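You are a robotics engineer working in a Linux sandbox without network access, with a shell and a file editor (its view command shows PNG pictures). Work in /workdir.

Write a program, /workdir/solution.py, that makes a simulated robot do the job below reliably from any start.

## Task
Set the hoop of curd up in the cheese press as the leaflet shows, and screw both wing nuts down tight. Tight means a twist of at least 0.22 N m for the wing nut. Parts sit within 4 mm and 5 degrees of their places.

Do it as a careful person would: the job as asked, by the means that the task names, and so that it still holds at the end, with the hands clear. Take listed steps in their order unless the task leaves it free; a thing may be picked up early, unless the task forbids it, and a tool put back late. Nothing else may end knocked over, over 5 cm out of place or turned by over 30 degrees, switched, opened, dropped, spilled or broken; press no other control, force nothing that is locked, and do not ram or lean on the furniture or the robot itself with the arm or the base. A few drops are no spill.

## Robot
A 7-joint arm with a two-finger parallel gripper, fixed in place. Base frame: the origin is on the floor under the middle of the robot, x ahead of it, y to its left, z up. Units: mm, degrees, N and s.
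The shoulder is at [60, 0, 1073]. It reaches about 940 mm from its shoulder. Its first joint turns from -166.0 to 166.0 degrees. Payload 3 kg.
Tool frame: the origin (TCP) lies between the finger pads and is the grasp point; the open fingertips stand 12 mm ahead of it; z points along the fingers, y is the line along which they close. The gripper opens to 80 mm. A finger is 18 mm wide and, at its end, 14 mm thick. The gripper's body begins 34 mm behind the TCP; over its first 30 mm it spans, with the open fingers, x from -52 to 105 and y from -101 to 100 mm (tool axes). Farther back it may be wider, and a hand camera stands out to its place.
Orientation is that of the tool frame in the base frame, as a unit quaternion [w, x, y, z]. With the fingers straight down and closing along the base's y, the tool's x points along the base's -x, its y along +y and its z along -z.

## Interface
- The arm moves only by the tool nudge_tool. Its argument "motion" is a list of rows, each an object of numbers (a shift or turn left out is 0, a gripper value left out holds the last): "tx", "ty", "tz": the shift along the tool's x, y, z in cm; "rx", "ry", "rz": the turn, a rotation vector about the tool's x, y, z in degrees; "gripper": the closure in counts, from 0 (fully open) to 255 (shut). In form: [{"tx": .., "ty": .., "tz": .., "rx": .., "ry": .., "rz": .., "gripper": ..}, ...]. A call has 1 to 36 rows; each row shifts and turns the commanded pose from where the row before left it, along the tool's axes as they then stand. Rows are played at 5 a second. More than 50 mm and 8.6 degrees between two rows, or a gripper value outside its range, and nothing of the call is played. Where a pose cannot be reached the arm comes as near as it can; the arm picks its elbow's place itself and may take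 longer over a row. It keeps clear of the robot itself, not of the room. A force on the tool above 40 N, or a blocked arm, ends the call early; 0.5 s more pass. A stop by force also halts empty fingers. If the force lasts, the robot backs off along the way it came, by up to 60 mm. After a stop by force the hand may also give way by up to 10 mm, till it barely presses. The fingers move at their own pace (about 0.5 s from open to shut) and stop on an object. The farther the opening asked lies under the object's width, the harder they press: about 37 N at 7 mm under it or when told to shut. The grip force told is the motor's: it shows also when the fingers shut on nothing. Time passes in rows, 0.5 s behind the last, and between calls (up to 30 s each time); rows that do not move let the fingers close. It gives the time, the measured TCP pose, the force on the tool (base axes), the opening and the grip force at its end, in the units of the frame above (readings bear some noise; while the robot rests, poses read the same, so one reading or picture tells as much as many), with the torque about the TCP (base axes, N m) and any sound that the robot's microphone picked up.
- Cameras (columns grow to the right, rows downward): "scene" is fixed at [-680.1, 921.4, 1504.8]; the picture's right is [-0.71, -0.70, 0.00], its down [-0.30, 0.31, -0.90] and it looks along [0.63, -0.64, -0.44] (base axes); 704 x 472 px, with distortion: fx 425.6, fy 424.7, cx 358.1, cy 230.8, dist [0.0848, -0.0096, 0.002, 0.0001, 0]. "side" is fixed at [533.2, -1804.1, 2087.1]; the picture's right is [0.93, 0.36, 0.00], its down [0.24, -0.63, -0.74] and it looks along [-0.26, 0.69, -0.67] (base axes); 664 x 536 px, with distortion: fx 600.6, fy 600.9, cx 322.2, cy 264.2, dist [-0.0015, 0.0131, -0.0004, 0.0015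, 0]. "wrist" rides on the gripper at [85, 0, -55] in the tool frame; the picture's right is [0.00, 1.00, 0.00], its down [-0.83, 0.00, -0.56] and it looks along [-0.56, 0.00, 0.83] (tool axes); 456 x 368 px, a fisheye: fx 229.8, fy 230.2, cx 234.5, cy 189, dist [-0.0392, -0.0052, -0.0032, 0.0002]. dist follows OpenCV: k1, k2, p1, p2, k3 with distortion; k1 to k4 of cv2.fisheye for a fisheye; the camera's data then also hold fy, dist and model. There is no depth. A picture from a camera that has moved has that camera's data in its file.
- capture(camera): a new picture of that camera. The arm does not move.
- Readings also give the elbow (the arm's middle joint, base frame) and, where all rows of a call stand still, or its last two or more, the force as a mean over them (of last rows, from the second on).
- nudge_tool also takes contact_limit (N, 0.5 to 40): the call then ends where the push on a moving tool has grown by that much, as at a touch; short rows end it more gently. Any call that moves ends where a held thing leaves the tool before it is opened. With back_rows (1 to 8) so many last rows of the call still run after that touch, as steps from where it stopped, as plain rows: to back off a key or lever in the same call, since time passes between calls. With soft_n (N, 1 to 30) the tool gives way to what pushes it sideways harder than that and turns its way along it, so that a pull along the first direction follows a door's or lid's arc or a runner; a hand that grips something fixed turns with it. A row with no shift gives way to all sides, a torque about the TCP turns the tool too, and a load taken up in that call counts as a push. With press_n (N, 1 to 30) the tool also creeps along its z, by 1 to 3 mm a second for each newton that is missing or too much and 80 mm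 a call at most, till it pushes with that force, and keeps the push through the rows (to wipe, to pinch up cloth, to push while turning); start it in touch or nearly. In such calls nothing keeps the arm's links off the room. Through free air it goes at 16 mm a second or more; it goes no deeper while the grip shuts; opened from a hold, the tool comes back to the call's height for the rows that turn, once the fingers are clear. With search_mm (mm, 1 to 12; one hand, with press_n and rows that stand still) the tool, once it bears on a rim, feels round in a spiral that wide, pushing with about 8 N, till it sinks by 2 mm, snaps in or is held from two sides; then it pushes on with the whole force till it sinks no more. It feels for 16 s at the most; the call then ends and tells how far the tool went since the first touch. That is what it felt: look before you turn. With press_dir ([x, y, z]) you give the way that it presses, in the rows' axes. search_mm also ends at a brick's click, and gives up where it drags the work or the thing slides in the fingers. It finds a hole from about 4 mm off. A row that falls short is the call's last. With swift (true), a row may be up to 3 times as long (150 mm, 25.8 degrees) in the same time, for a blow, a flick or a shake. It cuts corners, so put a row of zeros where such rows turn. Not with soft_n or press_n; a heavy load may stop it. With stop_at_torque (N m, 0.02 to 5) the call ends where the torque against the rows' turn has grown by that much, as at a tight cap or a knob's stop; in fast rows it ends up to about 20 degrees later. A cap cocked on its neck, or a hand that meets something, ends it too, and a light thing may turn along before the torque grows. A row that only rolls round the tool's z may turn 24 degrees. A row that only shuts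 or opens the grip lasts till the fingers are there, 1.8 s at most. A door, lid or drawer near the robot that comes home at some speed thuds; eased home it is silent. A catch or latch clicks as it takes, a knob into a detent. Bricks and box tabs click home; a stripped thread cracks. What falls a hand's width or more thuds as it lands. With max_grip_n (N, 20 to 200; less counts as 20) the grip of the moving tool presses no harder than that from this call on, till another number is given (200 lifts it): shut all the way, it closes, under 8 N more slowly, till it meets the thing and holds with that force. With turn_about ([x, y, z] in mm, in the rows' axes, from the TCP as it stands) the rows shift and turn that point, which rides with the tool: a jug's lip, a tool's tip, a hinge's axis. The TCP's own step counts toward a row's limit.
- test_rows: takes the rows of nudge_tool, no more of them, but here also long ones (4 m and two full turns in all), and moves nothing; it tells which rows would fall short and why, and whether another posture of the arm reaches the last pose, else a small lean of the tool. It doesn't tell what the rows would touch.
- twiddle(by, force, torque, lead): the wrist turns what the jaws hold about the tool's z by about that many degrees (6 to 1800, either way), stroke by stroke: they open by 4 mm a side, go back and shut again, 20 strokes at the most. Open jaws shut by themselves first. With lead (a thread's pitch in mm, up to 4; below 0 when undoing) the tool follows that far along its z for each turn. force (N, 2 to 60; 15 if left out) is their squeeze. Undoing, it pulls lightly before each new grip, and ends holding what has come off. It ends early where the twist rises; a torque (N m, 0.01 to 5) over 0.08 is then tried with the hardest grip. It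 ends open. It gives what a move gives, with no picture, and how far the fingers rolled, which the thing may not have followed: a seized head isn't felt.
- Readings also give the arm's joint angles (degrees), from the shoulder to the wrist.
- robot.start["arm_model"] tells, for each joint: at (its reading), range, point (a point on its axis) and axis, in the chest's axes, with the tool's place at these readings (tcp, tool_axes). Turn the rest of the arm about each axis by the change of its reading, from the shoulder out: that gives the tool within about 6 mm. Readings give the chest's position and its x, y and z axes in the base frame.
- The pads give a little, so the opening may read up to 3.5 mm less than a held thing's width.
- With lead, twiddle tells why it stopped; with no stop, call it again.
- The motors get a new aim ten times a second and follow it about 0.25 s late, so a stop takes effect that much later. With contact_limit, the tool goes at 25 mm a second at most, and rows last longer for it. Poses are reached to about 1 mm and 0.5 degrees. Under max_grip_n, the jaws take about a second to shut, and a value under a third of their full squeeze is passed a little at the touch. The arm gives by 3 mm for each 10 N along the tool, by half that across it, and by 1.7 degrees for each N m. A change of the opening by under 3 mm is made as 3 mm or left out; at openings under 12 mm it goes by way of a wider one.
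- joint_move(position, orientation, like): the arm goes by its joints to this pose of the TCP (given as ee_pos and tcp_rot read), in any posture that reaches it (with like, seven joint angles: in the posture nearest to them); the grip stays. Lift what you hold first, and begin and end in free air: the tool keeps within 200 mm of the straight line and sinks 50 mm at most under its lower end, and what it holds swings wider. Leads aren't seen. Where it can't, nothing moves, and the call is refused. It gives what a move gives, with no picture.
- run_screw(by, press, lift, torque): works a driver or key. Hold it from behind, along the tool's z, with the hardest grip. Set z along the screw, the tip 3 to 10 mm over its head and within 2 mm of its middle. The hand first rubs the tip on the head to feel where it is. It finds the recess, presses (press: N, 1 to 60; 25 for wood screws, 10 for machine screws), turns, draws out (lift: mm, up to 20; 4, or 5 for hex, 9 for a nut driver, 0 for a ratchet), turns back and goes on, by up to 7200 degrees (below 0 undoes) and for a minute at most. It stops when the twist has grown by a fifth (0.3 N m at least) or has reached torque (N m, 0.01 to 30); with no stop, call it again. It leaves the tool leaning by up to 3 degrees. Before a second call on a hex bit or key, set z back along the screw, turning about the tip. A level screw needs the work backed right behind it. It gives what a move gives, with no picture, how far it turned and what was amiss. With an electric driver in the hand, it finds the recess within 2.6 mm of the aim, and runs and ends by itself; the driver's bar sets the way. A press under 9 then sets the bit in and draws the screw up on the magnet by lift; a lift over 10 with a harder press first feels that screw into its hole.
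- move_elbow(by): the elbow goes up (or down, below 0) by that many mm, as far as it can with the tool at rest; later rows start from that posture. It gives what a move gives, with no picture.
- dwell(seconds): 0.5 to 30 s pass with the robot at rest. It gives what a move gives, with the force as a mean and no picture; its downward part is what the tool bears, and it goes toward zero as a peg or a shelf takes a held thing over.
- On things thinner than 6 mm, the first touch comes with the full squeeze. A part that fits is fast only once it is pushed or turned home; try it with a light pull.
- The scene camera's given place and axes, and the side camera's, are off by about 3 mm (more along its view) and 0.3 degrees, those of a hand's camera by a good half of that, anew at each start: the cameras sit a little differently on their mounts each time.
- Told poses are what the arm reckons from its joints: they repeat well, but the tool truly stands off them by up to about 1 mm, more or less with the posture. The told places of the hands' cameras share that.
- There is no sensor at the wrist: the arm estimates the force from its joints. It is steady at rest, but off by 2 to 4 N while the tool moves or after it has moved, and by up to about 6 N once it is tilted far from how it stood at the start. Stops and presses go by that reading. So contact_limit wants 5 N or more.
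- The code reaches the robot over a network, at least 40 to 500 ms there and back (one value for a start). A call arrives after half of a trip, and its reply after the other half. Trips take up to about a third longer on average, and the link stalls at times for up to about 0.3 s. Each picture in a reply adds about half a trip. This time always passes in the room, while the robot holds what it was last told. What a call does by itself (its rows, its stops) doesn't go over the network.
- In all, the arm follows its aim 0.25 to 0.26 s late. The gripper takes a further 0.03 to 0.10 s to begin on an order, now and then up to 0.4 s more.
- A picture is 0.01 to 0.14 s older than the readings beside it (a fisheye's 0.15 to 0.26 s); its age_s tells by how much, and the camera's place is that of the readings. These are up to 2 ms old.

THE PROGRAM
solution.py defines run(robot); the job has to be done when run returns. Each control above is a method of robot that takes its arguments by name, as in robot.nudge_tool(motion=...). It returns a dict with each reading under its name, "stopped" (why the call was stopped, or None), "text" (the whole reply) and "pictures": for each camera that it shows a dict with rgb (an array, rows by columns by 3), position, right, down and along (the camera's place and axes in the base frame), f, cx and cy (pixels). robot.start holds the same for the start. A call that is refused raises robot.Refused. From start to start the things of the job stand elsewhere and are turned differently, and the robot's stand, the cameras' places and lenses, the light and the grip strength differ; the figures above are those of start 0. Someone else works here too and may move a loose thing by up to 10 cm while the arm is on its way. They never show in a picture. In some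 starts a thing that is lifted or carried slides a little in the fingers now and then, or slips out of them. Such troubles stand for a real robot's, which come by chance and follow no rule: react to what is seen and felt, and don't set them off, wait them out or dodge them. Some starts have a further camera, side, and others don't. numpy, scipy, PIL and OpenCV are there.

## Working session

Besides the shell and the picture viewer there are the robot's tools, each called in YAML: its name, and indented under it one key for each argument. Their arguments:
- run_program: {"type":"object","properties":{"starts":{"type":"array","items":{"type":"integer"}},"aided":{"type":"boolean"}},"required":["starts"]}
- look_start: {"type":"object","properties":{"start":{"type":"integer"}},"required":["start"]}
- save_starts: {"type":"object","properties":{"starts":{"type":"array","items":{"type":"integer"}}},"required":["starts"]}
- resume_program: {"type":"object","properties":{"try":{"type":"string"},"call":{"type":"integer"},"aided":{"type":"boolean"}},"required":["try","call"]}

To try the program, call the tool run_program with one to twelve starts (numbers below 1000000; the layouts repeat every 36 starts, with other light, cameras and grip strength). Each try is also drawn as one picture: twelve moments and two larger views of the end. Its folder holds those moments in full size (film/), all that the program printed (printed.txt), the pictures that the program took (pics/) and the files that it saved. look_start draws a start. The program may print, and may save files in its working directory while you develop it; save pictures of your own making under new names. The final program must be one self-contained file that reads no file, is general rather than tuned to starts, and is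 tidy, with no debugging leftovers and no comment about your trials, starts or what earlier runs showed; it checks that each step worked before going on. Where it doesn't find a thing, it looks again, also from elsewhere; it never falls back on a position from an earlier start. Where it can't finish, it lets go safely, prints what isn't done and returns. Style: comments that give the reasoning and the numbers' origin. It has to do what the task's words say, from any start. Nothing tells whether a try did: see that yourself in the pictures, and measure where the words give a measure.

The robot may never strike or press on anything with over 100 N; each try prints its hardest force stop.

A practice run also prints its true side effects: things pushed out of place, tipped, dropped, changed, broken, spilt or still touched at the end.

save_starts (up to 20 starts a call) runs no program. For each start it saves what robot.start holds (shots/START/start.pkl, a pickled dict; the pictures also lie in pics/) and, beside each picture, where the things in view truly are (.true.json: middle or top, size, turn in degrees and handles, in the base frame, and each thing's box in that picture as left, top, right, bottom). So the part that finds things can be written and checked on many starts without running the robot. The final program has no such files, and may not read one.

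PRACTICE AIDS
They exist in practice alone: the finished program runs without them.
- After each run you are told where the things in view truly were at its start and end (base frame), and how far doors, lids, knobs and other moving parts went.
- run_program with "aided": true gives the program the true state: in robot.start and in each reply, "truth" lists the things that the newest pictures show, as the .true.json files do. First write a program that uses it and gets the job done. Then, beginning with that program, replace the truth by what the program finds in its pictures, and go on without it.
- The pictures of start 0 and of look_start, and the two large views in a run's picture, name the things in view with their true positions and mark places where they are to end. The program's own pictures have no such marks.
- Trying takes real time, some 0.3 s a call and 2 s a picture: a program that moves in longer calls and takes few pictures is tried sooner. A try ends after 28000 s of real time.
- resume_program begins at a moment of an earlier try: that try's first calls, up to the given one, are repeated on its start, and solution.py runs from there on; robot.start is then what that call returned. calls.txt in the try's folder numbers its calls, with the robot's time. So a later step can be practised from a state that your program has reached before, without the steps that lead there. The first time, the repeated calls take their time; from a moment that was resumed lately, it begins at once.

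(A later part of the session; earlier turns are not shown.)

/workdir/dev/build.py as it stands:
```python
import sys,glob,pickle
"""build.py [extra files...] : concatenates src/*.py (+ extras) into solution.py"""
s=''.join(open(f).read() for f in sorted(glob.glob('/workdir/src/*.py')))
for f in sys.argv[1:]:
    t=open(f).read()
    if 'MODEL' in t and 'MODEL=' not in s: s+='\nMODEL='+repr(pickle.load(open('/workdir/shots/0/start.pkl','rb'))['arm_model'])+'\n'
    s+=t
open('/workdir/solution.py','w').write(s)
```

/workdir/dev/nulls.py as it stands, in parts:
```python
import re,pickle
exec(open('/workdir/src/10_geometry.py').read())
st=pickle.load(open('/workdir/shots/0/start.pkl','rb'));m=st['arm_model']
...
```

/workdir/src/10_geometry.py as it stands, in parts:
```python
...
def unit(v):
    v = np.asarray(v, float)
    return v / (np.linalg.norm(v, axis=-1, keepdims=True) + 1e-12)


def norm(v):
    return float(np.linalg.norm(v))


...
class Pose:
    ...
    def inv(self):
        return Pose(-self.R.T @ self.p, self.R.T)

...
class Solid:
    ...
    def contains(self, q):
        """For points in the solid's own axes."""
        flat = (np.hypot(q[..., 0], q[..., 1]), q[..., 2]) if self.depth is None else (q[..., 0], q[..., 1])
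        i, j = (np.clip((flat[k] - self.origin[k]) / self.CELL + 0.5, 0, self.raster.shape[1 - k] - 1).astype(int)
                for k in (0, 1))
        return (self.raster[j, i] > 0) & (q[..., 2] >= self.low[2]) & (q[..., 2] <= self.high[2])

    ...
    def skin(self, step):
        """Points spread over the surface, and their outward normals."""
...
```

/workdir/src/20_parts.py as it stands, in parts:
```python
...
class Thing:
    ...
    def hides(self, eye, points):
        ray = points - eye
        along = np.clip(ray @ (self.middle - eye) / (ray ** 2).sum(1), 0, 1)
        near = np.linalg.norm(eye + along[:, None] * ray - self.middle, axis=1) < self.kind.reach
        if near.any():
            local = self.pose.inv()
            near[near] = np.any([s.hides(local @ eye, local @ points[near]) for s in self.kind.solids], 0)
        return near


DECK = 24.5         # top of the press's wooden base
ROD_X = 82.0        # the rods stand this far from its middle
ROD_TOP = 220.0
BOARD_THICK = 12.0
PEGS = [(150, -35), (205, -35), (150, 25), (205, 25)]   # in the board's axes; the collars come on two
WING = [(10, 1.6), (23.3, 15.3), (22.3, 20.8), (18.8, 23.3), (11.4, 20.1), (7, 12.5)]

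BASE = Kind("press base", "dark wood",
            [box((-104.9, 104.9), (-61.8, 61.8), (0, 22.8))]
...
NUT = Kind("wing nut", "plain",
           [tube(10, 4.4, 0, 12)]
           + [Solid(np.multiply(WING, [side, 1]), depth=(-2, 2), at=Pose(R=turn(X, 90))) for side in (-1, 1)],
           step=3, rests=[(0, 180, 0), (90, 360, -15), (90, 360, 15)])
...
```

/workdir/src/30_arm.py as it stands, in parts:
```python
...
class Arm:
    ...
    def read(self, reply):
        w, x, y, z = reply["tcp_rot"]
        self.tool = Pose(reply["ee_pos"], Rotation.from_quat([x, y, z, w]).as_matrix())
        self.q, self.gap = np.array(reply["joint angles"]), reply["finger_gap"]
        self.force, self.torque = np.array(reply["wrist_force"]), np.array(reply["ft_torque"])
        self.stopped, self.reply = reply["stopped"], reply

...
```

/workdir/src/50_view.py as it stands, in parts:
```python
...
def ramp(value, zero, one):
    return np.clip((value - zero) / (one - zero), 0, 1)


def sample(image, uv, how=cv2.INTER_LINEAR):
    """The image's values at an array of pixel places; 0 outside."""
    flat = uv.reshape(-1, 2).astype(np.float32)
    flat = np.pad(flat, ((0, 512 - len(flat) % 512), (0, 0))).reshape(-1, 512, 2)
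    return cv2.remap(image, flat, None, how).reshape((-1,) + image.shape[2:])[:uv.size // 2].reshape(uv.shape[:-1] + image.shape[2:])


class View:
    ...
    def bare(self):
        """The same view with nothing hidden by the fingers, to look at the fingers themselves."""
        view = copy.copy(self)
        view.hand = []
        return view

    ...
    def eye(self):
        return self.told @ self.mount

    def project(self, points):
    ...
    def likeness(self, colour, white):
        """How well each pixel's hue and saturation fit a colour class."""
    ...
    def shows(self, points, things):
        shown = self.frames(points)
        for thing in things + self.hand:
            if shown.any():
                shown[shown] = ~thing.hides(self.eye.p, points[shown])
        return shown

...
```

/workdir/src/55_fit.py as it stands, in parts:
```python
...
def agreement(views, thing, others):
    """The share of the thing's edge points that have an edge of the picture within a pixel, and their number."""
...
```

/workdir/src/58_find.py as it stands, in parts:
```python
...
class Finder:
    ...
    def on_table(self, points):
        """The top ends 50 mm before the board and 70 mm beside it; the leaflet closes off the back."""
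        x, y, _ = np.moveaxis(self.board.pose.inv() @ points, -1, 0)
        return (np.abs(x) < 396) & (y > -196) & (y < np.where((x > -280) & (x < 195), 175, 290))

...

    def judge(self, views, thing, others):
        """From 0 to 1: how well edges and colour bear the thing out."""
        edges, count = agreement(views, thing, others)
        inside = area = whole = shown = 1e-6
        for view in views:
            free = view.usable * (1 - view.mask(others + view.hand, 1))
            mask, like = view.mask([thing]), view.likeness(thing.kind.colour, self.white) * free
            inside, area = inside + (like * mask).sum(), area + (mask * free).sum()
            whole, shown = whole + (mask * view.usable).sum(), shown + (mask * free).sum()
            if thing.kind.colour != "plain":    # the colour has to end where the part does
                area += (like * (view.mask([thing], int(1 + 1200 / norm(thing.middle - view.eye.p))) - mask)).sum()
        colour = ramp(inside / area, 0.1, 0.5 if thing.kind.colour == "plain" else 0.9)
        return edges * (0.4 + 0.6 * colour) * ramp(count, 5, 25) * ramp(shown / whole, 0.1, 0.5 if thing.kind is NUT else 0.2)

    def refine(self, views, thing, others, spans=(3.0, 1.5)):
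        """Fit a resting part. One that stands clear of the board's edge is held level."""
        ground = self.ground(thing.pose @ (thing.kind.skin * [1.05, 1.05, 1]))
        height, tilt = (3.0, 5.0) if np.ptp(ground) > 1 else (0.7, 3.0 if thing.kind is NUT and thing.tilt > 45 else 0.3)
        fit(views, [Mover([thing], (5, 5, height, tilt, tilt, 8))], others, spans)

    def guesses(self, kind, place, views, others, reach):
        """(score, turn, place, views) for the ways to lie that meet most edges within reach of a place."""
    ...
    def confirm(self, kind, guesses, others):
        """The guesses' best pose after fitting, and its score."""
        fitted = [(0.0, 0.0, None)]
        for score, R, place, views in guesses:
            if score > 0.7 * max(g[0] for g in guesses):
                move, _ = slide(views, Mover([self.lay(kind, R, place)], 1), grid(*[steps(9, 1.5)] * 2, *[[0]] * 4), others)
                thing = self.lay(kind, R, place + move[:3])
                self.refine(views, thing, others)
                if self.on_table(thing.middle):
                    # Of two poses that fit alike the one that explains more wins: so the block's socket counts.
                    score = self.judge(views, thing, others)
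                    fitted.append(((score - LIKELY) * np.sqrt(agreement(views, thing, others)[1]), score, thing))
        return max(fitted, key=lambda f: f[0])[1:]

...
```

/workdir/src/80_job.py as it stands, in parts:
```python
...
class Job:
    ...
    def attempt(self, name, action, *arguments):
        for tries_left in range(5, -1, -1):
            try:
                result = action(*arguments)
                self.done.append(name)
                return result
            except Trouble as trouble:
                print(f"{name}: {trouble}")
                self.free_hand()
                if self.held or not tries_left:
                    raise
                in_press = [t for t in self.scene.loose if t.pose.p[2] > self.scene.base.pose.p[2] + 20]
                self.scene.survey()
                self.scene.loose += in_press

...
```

```bash
cd /workdir && for s in 36 37 40 41; do echo "== $s"; awk '/verify|sit right/{print; exit} {print}' runs/014_start$s/log.txt | cut -c1-200 | head -40; sed -n '/sight_seated/{p;q}' runs/014_start$s/log.txt >/dev/null; done 2>&1 | awk '/== /{n=0} {n++; if(n<27) print}'
```

```text
== 36
[  12   14.8] begin mount [ 1.2 -1.2 -1.3 -1.1 -0.6  1.2] base press base tilt0.4/0 err[ 1.1 -0.4 -0.9] dyaw-0.2
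     hoop tilt0.7/0 err[ 1.4  1.  -0.6]
     drain cup tilt1.4/0 err[ 1.3  0.3 -0.5]
     drip pan tilt0.2/0 err[ 2.9 -0.1 -0. ]
     cross bar tilt0.2/0 err[ 0.8 -0.6 -0.5] dyaw-0.2
     follower tilt0.2/0 err[ 1.8 -2.8  0.3]
     pusher block tilt0.4/0 err[ 0.3 -2.9 -0.4]
     spring tilt0.2/0 err[ 0.1 -2.   0. ]
     spring tilt0.0/0 err[ 1.8 -1.3 -0.5]
     collar tilt0.0/0 err[ 0.1 -1.3 -0.1]
     collar tilt0.0/0 err[ 0.6 -1.3 -0.3]
     wing nut tilt0.0/0 err[-0.9 -2.  -0.1] dyaw-0.2
     wing nut tilt0.0/0 err[ 0.3 -3.3 -0.3] dyaw-0.7 cpu8.5
[  12   14.8] decide drip pan tilt0 at[-179.5   75.7    8.1] lean12 pitch12 cost0.0 gap21 press=True steps1 cpu2.5
[  16   30.3] relocate drip pan tilt0.4/0 err[0.1 1.7 0.1] moved 3.3 
[  16   30.3] decide drip pan tilt0 at[-182.7   74.9    8.2] lean12 pitch12 cost0.0 gap21 press=True steps1 
[  20   38.1] pick gap 4.2 F[ 0.4  0.5 -2.4] cpu3.5
[  23   43.7] sight_held score 0.63 drip pan tilt1.2/2 err[-0.4  2.1  0.4] slid [-1.4  0.7  0.2 -0.7 -0.5 -0.6] 
[  23   43.7] sight_press True press base tilt0.1/0 err[-0.5  1.   0.4] dyaw-0.4 
[  30   51.9]    nudge_tool {'contact_limit': 6} STOP stopped in row 8: the force on the tool changed by as much as was asked; the commanded pose now lies on the row's line, as far along as the tool g
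[  30   51.9] lower True off [ 0.5  0.2 -0.7  0.7  0.2  0.1] F[ 0.1 -0.2  1.9] gap 4.2 q[ 40.  30.   8. 130. -29.   9. -60.] 
[  35   56.8] sight_press True press base tilt0.1/0 err[0.2 1.4 0.4] dyaw-0.2 
[  35   56.8] sight_seated score 0.00 drip pan tilt0.8/0 err[-0.7  1.7  0.4] in press [-0.6  0.4 24.5] 
[  35   56.8] put_in TROUBLE the drip pan doesn't sit right
== 37
[  12   15.2] begin mount [-0.2 -0.3  0.6 -3.2 -1.5  0.7] base press base tilt0.3/0 err[ 0.7 -1.6 -0.9] dyaw0.1
     hoop tilt0.2/0 err[0.8 0.4 0.1]
     drain cup tilt0.2/0 err[ 0.8 -0.6 -0. ]
     drip pan tilt0.4/0 err[ 2.2 -1.2  0.3]
     cross bar tilt0.1/0 err[ 0.2 -1.3 -1.1] dyaw0.1
     follower tilt0.2/0 err[ 1.9 -2.5  0.2]
     pusher block tilt0.2/0 err[ 1.  -2.5 -1. ]
     spring tilt0.4/0 err[ 0.7 -1.4 -1.4]
     spring tilt0.1/0 err[ 1.4 -2.8 -0.4]
     collar tilt0.1/0 err[ 0.6 -2.2 -0.7]
     collar tilt0.1/0 err[ 1.1 -2.1 -1.1]
     wing nut tilt0.0/0 err[-0.2 -2.3 -0.7] dyaw0.8
     wing nut tilt5.9/0 err[ 1.5 -2.6 -2.5] dyaw-4.2 cpu11.8
[  12   15.2] decide drip pan tilt0 at[-243.5   67.9    8.6] lean12 pitch12 cost0.0 gap21 press=True steps1 
[  16   34.5] relocate drip pan tilt0.4/0 err[ 0.9 -0.3 -0.4] moved 1.8 
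[  16   34.5] decide drip pan tilt0 at[-245.1   67.5    7.9] lean12 pitch12 cost0.0 gap21 press=True steps1 
[  20   42.4] pick gap 2.4 F[ 0.6 -0.5 -3.9] cpu2.4
[  23   49.4] sight_held score 0.62 drip pan tilt0.6/1 err[ 3.  -0.  -2.1] slid [-4.7  0.4  2.1  0.2 -0.4 -0.4] 
[  23   49.4] sight_press True press base tilt0.1/0 err[ 0.7 -1.1 -0.5] dyaw-0.1 
[  26   52.0] sight_held score 0.66 drip pan tilt0.4/2 err[ 3.2  0.4 -1.8] slid [ 0.1  0.2  0.1  0.2  0.  -0.1] 
[  26   52.0] sight_press True press base tilt0.1/0 err[ 0.6 -0.7 -0.5] dyaw-0.1 
[  29   56.5] lower True off [ 0.7  0.4 -1.6  0.3 -0.4 -0.1] F[0.3 2.2 2.6] gap 2.4 q[ 50.  44. -18. 103.  40.  28.  34.] 
[  34   62.2] sight_press True press base tilt0.1/0 err[ 0.6 -1.  -1.1] dyaw0.1 
[  34   62.2] sight_seated score 0.00 drip pan tilt0.7/0 err[ 1.3 -1.4 -0.5] in press [-0.   1.9 25.1] 
[  34   62.2] put_in TROUBLE the drip pan doesn't sit right
== 40
[  12   15.5] begin mount [-1.3  0.2 -0.5 -3.2  0.4 -1.3] base press base tilt0.1/0 err[ 0.1 -0.6 -1. ] dyaw-0.2
     hoop tilt0.1/0 err[-0.2  0.4  0.7]
     drain cup tilt0.8/0 err[ 0.6 -0.6 -0.3]
     drip pan tilt0.1/0 err[ 0.9 -1.   0.1]
     cross bar tilt0.1/0 err[ 0.1 -1.1 -0.5] dyaw-0.1
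     follower tilt9.8/9 err[ 0.3 -1.6  0.1]
     pusher block tilt0.2/0 err[-0.9 -1.5 -0.2]
     spring tilt0.2/0 err[-0.9 -1.4 -0.1]
     spring tilt0.1/0 err[ 0.  -1.9 -0.1]
     collar tilt0.0/0 err[-0.8 -1.4  0.2]
     collar tilt0.0/0 err[-0.7 -1.4  0.1]
     wing nut tilt0.0/0 err[-0.8 -1.1 -0.4] dyaw1.7
     wing nut tilt0.0/0 err[-0.7 -1.8  0. ] dyaw0.3 cpu9.4
[  12   15.5] decide drip pan tilt0 at[-179.4   75.1    8.3] lean16 pitch16 cost0.8 gap13 press=True steps1 cpu1.8
[  16   31.9] relocate drip pan tilt0.2/0 err[0.3 1.1 0.2] moved 2.2 
[  16   31.9] decide drip pan tilt0 at[-181.3   76.2    8.4] lean16 pitch16 cost0.8 gap13 press=True steps1 cpu1.8
[  20   41.7] pick gap 4.2 F[-1.2  1.2 -1.5] cpu3.8
[  23   47.8] sight_held score 0.75 drip pan tilt2.0/2 err[0.3 1.2 0.1] slid [-0.1  0.8  1.3 -1.8 -0.7 -0. ] 
[  23   47.8] sight_press True press base tilt0.1/0 err[0.2 0.8 0.3] dyaw-0.2 
[  28   55.2]    nudge_tool {'contact_limit': 6} STOP stopped in row 8: the force on the tool changed by as much as was asked; the commanded pose now lies on the row's line, as far along as the tool g
[  28   55.2] lower True off [-0.   1.3  0.1  0.5  0.4  0. ] F[-0.6  0.   0.9] gap 4.2 q[ 66.  39.  -1. 108. -31.  27. -40.] 
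[  33   60.8] sight_press True press base tilt0.1/0 err[0.4 1.  0.1] dyaw0.1 
[  33   60.8] sight_seated score 0.00 drip pan tilt0.4/0 err[-0.2  1.4 -0. ] in press [ 0.6  0.1 24.4] 
[  33   60.8] put_in TROUBLE the drip pan doesn't sit right
== 41
[  12   13.4] begin mount [-0.4 -0.8 -0.9 -1.5  2.3 -4.8] base press base tilt0.1/0 err[ 0.4  0.8 -1. ] dyaw0.3
     hoop tilt0.7/0 err[-1.   0.9  0.3]
     drain cup tilt0.2/0 err[-0.2  0.2 -0.5]
     drip pan tilt0.2/0 err[-0.7  0.8  0. ]
     cross bar tilt0.1/0 err[ 0.6  0.3 -1.2] dyaw-0.4
     follower tilt11.9/12 err[1.9 0.2 0. ]
     pusher block tilt0.1/0 err[ 1.7  0.8 -1.5]
     spring tilt0.1/0 err[ 1.5  1.  -0.2]
     spring tilt0.1/0 err[ 1.5  1.  -0.9]
     collar tilt0.0/0 err[ 0.8  0.8 -0.9]
     collar tilt0.1/0 err[ 0.8  0.  -0.8]
     wing nut tilt0.0/0 err[ 1.2  1.1 -1.4] dyaw-0.0
     wing nut tilt0.0/0 err[ 1.1  0.5 -1.1] dyaw0.3 cpu7.8
[  12   13.4] decide drip pan tilt0 at[-180.5   75.3    8.4] lean12 pitch12 cost0.0 gap21 press=True steps1 cpu3.3
[  16   30.5] relocate drip pan tilt0.3/0 err[-0.7  0.3 -0.6] moved 0.8 
[  16   30.5] decide drip pan tilt0 at[-180.2   74.9    7.8] lean12 pitch12 cost0.0 gap21 press=True steps1 
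[  20   37.9] pick gap 3.0 F[-0.8 -0.5 -2.7] cpu4.4
[  23   43.5] sight_held score 0.63 drip pan tilt1.7/2 err[ 0.1  0.6 -0.8] slid [-2.   1.5  1.  -1.4 -0.5 -0.9] 
[  23   43.5] sight_press True press base tilt0.1/0 err[ 0.6  0.3 -0.2] dyaw-0.0 
[  27   48.4]    nudge_tool {'contact_limit': 6} STOP stopped in row 7: the force on the tool changed by as much as was asked; the commanded pose now lies on the row's line, as far along as the tool g
[  27   48.4] lower True off [ 0.1  0.9 -0.6  0.5  0.  -0. ] F[-0.5 -0.3  0.6] gap 3.0 q[ 51.  24.  -8. 141.  -4.   1. -72.] 
[  32   52.9] sight_press True press base tilt0.1/0 err[ 1.   0.9 -1. ] dyaw-0.1 
[  32   52.9] sight_seated score 0.00 drip pan tilt0.8/0 err[ 0.3  0.4 -0.8] in press [ 0.8  1.5 24.7] 
[  32   52.9] put_in TROUBLE the drip pan doesn't sit right
```

```bash
cd /workdir && cat dev/t2.py && python3 - <<'EOF'
import re
p='src/58_find.py'; s=open(p).read()
a=s.index('    def judge('); b=s.index('    def refine(')
s=s[:a]+'''    def judge(self, views, thing, others):
        """From 0 to 1: how well edges and colour bear the thing out."""
        kind, (edges, count) = thing.kind, agreement(views, thing, others)
        some = slice(None, None, len(kind.skin) // 250 + 1)
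        normals = kind.normals[some] @ thing.pose.R.T
        points = thing.pose @ kind.skin[some] + 0.6 * normals
        inside = shown = whole = spill = 1e-6
        for view in views:
            like, mask = view.likeness(kind.colour, self.white), view.mask([thing])
            pixels = np.maximum((unit(view.eye.p - points) * normals).sum(1), 0) * view.bare().shows(points, [thing])
            pixels *= (mask * view.usable).sum() / (pixels.sum() + 1e-6)    # of the picture, for each point
            whole += pixels.sum()
            pixels *= view.shows(points, others)
            inside, shown = inside + pixels @ sample(like, view.project(points)), shown + pixels.sum()
            if kind.colour != "plain":      # the colour has to end where the part does
                round_it = view.mask([thing], int(1 + 1200 / norm(thing.middle - view.eye.p))) - mask
                spill += (like * round_it * view.usable * (1 - view.mask(others + view.hand, 1))).sum()
        colour = ramp(inside / (shown + spill), 0.1, 0.5 if kind.colour == "plain" else 0.9)
        return edges * (0.4 + 0.6 * colour) * ramp(count, 5, 25) * ramp(shown / whole, 0.1, 0.5 if kind is NUT else 0.2)

'''+s[b:]
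s=s.replace('''                if self.on_table(thing.middle):
''','''                if self.on_table(thing.middle) and not any(thing.overlaps(o) for o in others):
''')
open(p,'w').write(s)
p='src/10_geometry.py'; s=open(p).read()
s=s.replace('''        return near


DECK''','''        return near

    def overlaps(self, other):
        """Whether the two would be in each other, by more than a fit's error."""
        if norm(self.middle - other.middle) > self.kind.reach + other.kind.reach:
            return False
        points = (other.pose.inv() @ self.pose) @ self.kind.skin
        return np.any([s.contains(s.to_local @ points) for s in other.kind.solids], 0).mean() > 0.08


DECK''')
open(p,'w').write(s)
EOF
cd dev && time python3 t2.py 2>&1 | tail -60
```

```text
from vis import *
def err(t,P):
    o=min((p for p in P if p.kind is t.kind),key=lambda p:S.norm(p.middle-t.middle)); a=S.angle(t.pose.axis,o.pose.axis)
    if t.kind in(S.SPRING,S.COLLAR): a=min(a,180-a)
    if t.kind in(S.NUT,S.BAR,S.BASE): b=S.angle(t.pose.R[:,0],o.pose.R[:,0]); a=max(a,min(b,180-b)*(o.tilt<50))
    return S.norm(t.middle-o.middle),a
def survey(d):
    V=[load(f) for f in sorted(glob.glob(d+'/sv*.pkl'))]; t0=time.time()
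    b=S.Thing(S.BOARD,S.guess_board(V)); mv=S.Mover([b],1); mv.move(S.slide(V,mv,S.grid(S.steps(16,2),S.steps(16,2),[0],[0],[0],S.steps(2,1)),[])[0])
    m=mounter(); S.fit(V,[S.Mover([b],(5,5,.1,.02,.02,1))],[],(6,4,2),mount=m)
    F=S.Finder(b,V); T=[]; out=[]
    for k,n in ((S.BASE,1),(S.HOOP,1),(S.CUP,1),(S.PAN,1),(S.BAR,1),(S.FOLLOWER,1),(S.BLOCK,1),(S.SPRING,2),(S.COLLAR,2),(S.NUT,2)):
        f=F.search(k,n,V,T); T+=[t for _,t in f]; out+=[(k,)+x for x in f]+[(k,0,None)]*(n-len(f))
        if k is S.BASE: S.fit(V,[S.Mover([b],(5,5,.1,.02,.02,1)),S.Mover(T,(5,5,.1,.02,.02,1))],[],(2,1.5),mount=m)
    return V,b,F,T,out,m,time.time()-t0
if __name__=='__main__':
  ims=[]
  for d in sorted(glob.glob('/workdir/runs/01[3-4]_*')):
    s=int(d.split('start')[1]); V,b,F,T,out,m,dt=survey(d); B,P=world.layout(S,s)
    print(s,f'{dt:.0f}s',F.white,' '.join(f"{k.name.split()[-1][:4]}:{sc:.2f}"+('!!' if t is None else '' if err(t,P)[0]<3 and err(t,P)[1]<8 else '(%.0f,%.0f)'%err(t,P)) for k,sc,t in out))
    for f in sorted(glob.glob(d+'/cl*.pkl')):
        v=load(f,m.things[0].pose); o=min(P,key=lambda p:S.norm(p.middle+S.Z*65-v.tool.p)); t0=time.time()
        oth=[t for t in T if S.norm(t.middle-o.middle)>15]; r=F.search(o.kind,1,[v],oth,o.middle+[8,-5,0])
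        if not r: print('   ',v.name,'none',end=''); continue
        sc,t=r[0]; print(f"   {o.kind.name.split()[-1][:4]}:{sc:.2f}(%.1f,%.0f)"%err(t,P),end='')
        if o.kind is S.NUT or o.tilt>3: ims.append(label(draw(v,[t],oth,200),f'{s} {sc:.2f}'))
    print()
  sheet(ims,w=9)
Traceback (most recent call last):
  File "/workdir/dev/t2.py", line 19, in <module>
    s=int(d.split('start')[1]); V,b,F,T,out,m,dt=survey(d); B,P=world.layout(S,s)
                                                 ~~~~~~^^^
  File "/workdir/dev/t2.py", line 13, in survey
    f=F.search(k,n,V,T); T+=[t for _,t in f]; out+=[(k,)+x for x in f]+[(k,0,None)]*(n-len(f))
  File "src", line 1082, in search
  File "src", line 1064, in confirm
  File "src", line 1064, in <genexpr>
AttributeError: 'Thing' object has no attribute 'overlaps'
real	0m3.476s
user	0m3.460s
sys	0m0.186s
```

```bash
cd /workdir && python3 - <<'EOF'
p='src/20_parts.py'; s=open(p).read()
s=s.replace('''        return near


DECK''','''        return near

    def overlaps(self, other):
        """Whether the two would be in each other, by more than a fit's error."""
        if norm(self.middle - other.middle) > self.kind.reach + other.kind.reach:
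            return False
        points = (other.pose.inv() @ self.pose) @ self.kind.skin
        return np.any([s.contains(s.to_local @ points) for s in other.kind.solids], 0).mean() > 0.08


DECK''')
open(p,'w').write(s)
EOF
sed -i "s/runs\/01\[3-4\]_\*/runs\/013_*/" dev/t2.py; cd dev && time python3 t2.py 2>&1 | tail -60
```

```text
38 6s [0.01 0.01] base:0.61 hoop:0.76 cup:0.73 pan:0.68 bar:0.89 foll:0.75 bloc:0.77 spri:0.66 spri:0.58 coll:0.75 coll:0.75 nut:0.61 nut:0.55
   nut:0.68(2.1,0)   bloc:0.78(1.7,0)   nut:0.67(1.9,0)   spri:0.72(2.6,0)   spri:0.51(2.3,0)   pan:0.80(0.8,0)
47 9s [-0.03 -0.01] base:0.56 hoop:0.61 cup:0.61 pan:0.63 bar:0.75 foll:0.70 bloc:0.68 spri:0.47 spri:0.46 coll:0.76 coll:0.73 nut:0.66 nut:0.43
   foll:0.73(1.0,0)   spri:0.53(2.9,0)   nut:0.63(2.0,0)   bloc:0.71(2.1,0)   nut:0.71(1.6,0)   spri:0.62(2.6,0)   pan:0.82(2.3,0)
57 10s [-0.05  0.01] base:0.56 hoop:0.69 cup:0.69 pan:0.66 bar:0.84 foll:0.72(3,2) bloc:0.71 spri:0.63 spri:0.50 coll:0.76 coll:0.75 nut:0.52 nut:0.35(10,109)
   bloc:0.76(1.7,0)   foll:0.70(1.6,0)   nut:0.58(1.0,0)   spri:0.52(2.4,0)   spri:0.58(1.0,0)   nut:0.63(0.2,0)   pan:0.79(1.3,0)
60 10s [-0.01 -0.04] base:0.51 hoop:0.62 cup:0.64 pan:0.57(3,0) bar:0.76 foll:0.64 bloc:0.70 spri:0.53 spri:0.46 coll:0.73 coll:0.69 nut:0.58 nut:0.34(14,112)
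   nut:0.66(0.7,0)   foll:0.71(0.9,1)   bloc:0.65(1.4,0)   spri:0.74(1.3,4)   spri:0.62(1.9,0)   nut:0.58(0.9,0)   pan:0.80(0.2,0)
64 7s [-0.04  0.02] base:0.62 hoop:0.70 cup:0.70 pan:0.64 bar:0.80 foll:0.70 bloc:0.70 spri:0.57 spri:0.52 coll:0.75 coll:0.75 nut:0.63 nut:0.61
   bloc:0.76(1.2,0)   nut:0.70(0.9,0)   spri:0.66(1.7,0)   nut:0.63(0.8,0)   foll:0.75(0.6,0)   spri:0.59(1.7,0)   pan:0.82(0.6,0)
69 7s [-0.03 -0.04] base:0.60 hoop:0.64 cup:0.72 pan:0.67 bar:0.89 foll:0.71 bloc:0.64(2,179) spri:0.58 spri:0.56 coll:0.77 coll:0.75 nut:0.61 nut:0.54
   spri:0.67(1.0,0)   bloc:0.61(2.8,179)   foll:0.75(1.5,1)   nut:0.59(0.7,0)   nut:0.63(1.1,0)   spri:0.67(1.3,0)   pan:0.81(1.1,0)
real	1m2.138s
user	1m1.751s
sys	0m0.515s
```

```bash
cd /workdir && sed -i 's/for tries_left in range(5, -1, -1):/for tries_left in range(2, -1, -1):/' src/80_job.py && python3 dev/build.py dev/log.py
```

```text
(no output)
```

run_program:
  starts: [36,37,40,41]
  aided: true

```text
start 36: the program ran to its end; ended at 538 s after 339 calls; force stops 0; side effects: none; picture: runs/015_start36/film.png
truly, at the start (base frame, mm): press base middle [449.0, 484.0, 862.0], turned -45.0 degrees; drip pan middle [346.0, 636.0, 760.0], turned -45.0 degrees; drain cup middle [227.0, 504.0, 766.0], turned -26.0 degrees; cheese hoop middle [187.0, 651.0, 797.0], turned 125.0 degrees; follower disc middle [675.0, 322.0, 772.0], turned -45.0 degrees; pusher block middle [647.0, 226.0, 770.0], turned 116.0 degrees; cross bar middle [378.0, 357.0, 761.0], turned -45.0 degrees; press spring middle [593.0, 467.0, 767.0], turned 100.0 degrees; brass collar middle [502.0, 325.0, 768.0], turned -45.0 degrees; press spring middle [565.0, 251.0, 767.0], turned -48.0 degrees; brass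 collar middle [541.0, 286.0, 768.0], turned -45.0 degrees; wing nut middle [767.0, 289.0, 752.0], turned 159.0 degrees; wing nut middle [624.0, 147.0, 752.0], turned 88.0 degrees; parts board middle [421.0, 456.0, 755.0], turned -45.0 degrees; leaflet middle [579.0, 681.0, 873.0], turned -42.0 degrees
truly, at the end (base frame, mm): press base middle [449.0, 484.0, 862.0], turned -45.0 degrees; drip pan middle [449.0, 484.0, 785.0], turned -43.0 degrees; drain cup middle [450.0, 484.0, 795.0], turned -55.0 degrees; cheese hoop middle [449.0, 483.0, 831.0], turned 124.0 degrees; follower disc middle [450.0, 482.0, 866.0], turned -33.0 degrees; pusher block middle [449.0, 482.0, 888.0], turned 130.0 degrees; cross bar middle [450.0, 485.0, 916.0], turned -45.0 degrees; press spring middle [593.0, 467.0, 767.0], turned 100.0 degrees; brass collar middle [502.0, 325.0, 768.0], turned -45.0 degrees; press spring middle [391.0, 542.0, 933.0], turned -21.0 degrees; brass collar middle [541.0, 286.0, 768.0], turned -45.0 degrees; wing nut middle [767.0, 289.0, 752.0], turned 159.0 degrees; wing nut middle [624.0, 147.0, 752.0], turned 88.0 degrees; parts board middle [421.0, 456.0, 755.0], turned -45.0 degrees
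drain cup: the drain cup isn't in the fingers
follower: the follower isn't in the fingers
pusher block: the pusher block isn't in the fingers
spring: the spring doesn't go into its place
spring: the spring doesn't sit right
spring: no way to grip the spring
Stopped: no way to grip the spring. Not done: spring, spring, collar, collar, wing nut, wing nut, tightening, tightening.

start 37: the program ran to its end; ended at 587 s after 364 calls; force stops 0; side effects: none; picture: runs/015_start37/film.png
truly, at the start (base frame, mm): press base middle [661.0, 414.0, 862.0], turned -45.0 degrees; drip pan middle [508.0, 606.0, 760.0], turned 28.0 degrees; drain cup middle [474.0, 453.0, 766.0], turned -45.0 degrees; cheese hoop middle [341.0, 535.0, 797.0], turned 129.0 degrees; follower disc middle [887.0, 251.0, 772.0], turned -45.0 degrees; pusher block middle [810.0, 160.0, 770.0], turned 35.0 degrees; cross bar middle [580.0, 306.0, 761.0], turned 126.0 degrees; press spring middle [636.0, 175.0, 767.0], turned -45.0 degrees; brass collar middle [714.0, 255.0, 768.0], turned -45.0 degrees; press spring middle [883.0, 114.0, 755.0], turned 139.0 degrees; brass collar middle [753.0, 216.0, 768.0], turned -45.0 degrees; wing nut middle [837.0, 72.0, 752.0], turned -128.0 degrees; wing nut middle [791.0, 88.0, 764.0], turned -127.0 degrees
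truly, at the end (base frame, mm): press base middle [661.0, 414.0, 862.0], turned -45.0 degrees; drip pan middle [660.0, 415.0, 785.0], turned -18.0 degrees; drain cup middle [661.0, 414.0, 795.0], turned -43.0 degrees; cheese hoop middle [661.0, 414.0, 831.0], turned 128.0 degrees; follower disc middle [660.0, 414.0, 866.0], turned -60.0 degrees; pusher block middle [660.0, 414.0, 888.0], turned -10.0 degrees; cross bar middle [662.0, 415.0, 915.0], turned 135.0 degrees; press spring middle [468.0, 450.0, 767.0], turned -90.0 degrees; brass collar middle [714.0, 255.0, 768.0], turned -45.0 degrees; press spring middle [883.0, 114.0, 755.0], turned 139.0 degrees; brass collar middle [753.0, 216.0, 768.0], turned -45.0 degrees; wing nut middle [837.0, 72.0, 752.0], turned -128.0 degrees; wing nut middle [791.0, 88.0, 764.0], turned -127.0 degrees; parts board middle [633.0, 386.0, 755.0], turned -45.0 degrees
spring: the spring doesn't go into its place
spring: the spring doesn't go into its place
spring: the spring doesn't go into its place
Stopped: the spring doesn't go into its place. Not done: spring, spring, collar, collar, wing nut, wing nut, tightening, tightening.

start 40: the program ran to its end; ended at 476 s after 262 calls; force stops 0; side effects: none; picture: runs/015_start40/film.png
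truly, at the start (base frame, mm): press base middle [378.0, 626.0, 862.0], turned -45.0 degrees; drip pan middle [275.0, 778.0, 760.0], turned -45.0 degrees; drain cup middle [181.0, 612.0, 766.0], turned 42.0 degrees; cheese hoop middle [106.0, 751.0, 797.0], turned -146.0 degrees; follower disc middle [589.0, 317.0, 766.0], turned 37.0 degrees; pusher block middle [510.0, 476.0, 770.0], turned -66.0 degrees; cross bar middle [307.0, 499.0, 761.0], turned -45.0 degrees; press spring middle [420.0, 337.0, 767.0], turned -167.0 degrees; brass collar middle [431.0, 467.0, 768.0], turned -45.0 degrees; press spring middle [662.0, 407.0, 755.0], turned -177.0 degrees; brass collar middle [470.0, 428.0, 768.0], turned -45.0 degrees; wing nut middle [561.0, 543.0, 764.0], turned -132.0 degrees; wing nut middle [477.0, 329.0, 764.0], turned -45.0 degrees; parts board middle [350.0, 598.0, 755.0], turned -45.0 degrees
truly, at the end (base frame, mm): press base middle [378.0, 626.0, 862.0], turned -45.0 degrees; drip pan middle [378.0, 626.0, 785.0], turned -45.0 degrees; drain cup middle [379.0, 626.0, 795.0], turned -108.0 degrees; cheese hoop middle [378.0, 626.0, 831.0], turned -146.0 degrees; follower disc middle [377.0, 626.0, 866.0], turned 37.0 degrees; pusher block middle [377.0, 627.0, 888.0], turned -65.0 degrees; cross bar middle [378.0, 626.0, 916.0], turned -45.0 degrees; press spring middle [321.0, 683.0, 947.0], turned -167.0 degrees; brass collar middle [431.0, 467.0, 768.0], turned -45.0 degrees; press spring middle [437.0, 568.0, 934.0], turned 180.0 degrees; brass collar middle [470.0, 428.0, 768.0], turned -45.0 degrees; wing nut middle [561.0, 543.0, 764.0], turned -132.0 degrees; wing nut middle [477.0, 329.0, 764.0], turned -45.0 degrees; parts board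 middle [350.0, 598.0, 755.0], turned -45.0 degrees; leaflet middle [587.0, 749.0, 873.0], turned -42.0 degrees
spring: the spring doesn't sit right
spring: the spring isn't in sight
spring: the spring isn't in sight
Stopped: the spring isn't in sight. Not done: spring, collar, collar, wing nut, wing nut, tightening, tightening.

start 41: the program ran to its end; ended at 265 s after 177 calls; force stops 0; side effects: press bar is still touched; picture: runs/015_start41/film.png
truly, at the start (base frame, mm): press base middle [484.0, 378.0, 862.0], turned -45.0 degrees; drip pan middle [382.0, 530.0, 760.0], turned -45.0 degrees; drain cup middle [297.0, 417.0, 766.0], turned -45.0 degrees; cheese hoop middle [268.0, 610.0, 797.0], turned 150.0 degrees; follower disc middle [767.0, 160.0, 767.0], turned 35.0 degrees; pusher block middle [627.0, 101.0, 770.0], turned -17.0 degrees; cross bar middle [411.0, 276.0, 761.0], turned -62.0 degrees; press spring middle [663.0, 337.0, 767.0], turned -90.0 degrees; brass collar middle [537.0, 219.0, 768.0], turned -45.0 degrees; press spring middle [741.0, 252.0, 767.0], turned 132.0 degrees; brass collar middle [576.0, 181.0, 768.0], turned -45.0 degrees; wing nut middle [647.0, 12.0, 752.0], turned -117.0 degrees; wing nut middle [551.0, 150.0, 764.0], turned 123.0 degrees; parts board middle [456.0, 350.0, 755.0], turned -45.0 degrees
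truly, at the end (base frame, mm): press base middle [484.0, 379.0, 862.0], turned -45.0 degrees; drip pan middle [484.0, 378.0, 785.0], turned -28.0 degrees; drain cup middle [485.0, 379.0, 795.0], turned -47.0 degrees; cheese hoop middle [485.0, 379.0, 831.0], turned 165.0 degrees; follower disc middle [486.0, 378.0, 866.0], turned 3.0 degrees; pusher block middle [486.0, 378.0, 888.0], turned -18.0 degrees; cross bar middle [485.0, 379.0, 994.0], turned -45.0 degrees; press spring middle [663.0, 337.0, 767.0], turned -90.0 degrees; brass collar middle [537.0, 219.0, 768.0], turned -45.0 degrees; press spring middle [741.0, 252.0, 767.0], turned 132.0 degrees; brass collar middle [576.0, 181.0, 768.0], turned -45.0 degrees; wing nut middle [647.0, 12.0, 752.0], turned -117.0 degrees; wing nut middle [551.0, 150.0, 764.0], turned 123.0 degrees; parts board middle [456.0, 350.0, 755.0], turned -45.0 degrees; leaflet middle [633.0, 543.0, 873.0], turned -44.0 degrees
cross bar: the cross bar doesn't go into its place
Stopped: the cross bar doesn't go into its place. Not done: cross bar, spring, spring, collar, collar, wing nut, wing nut, tightening, tightening.
```

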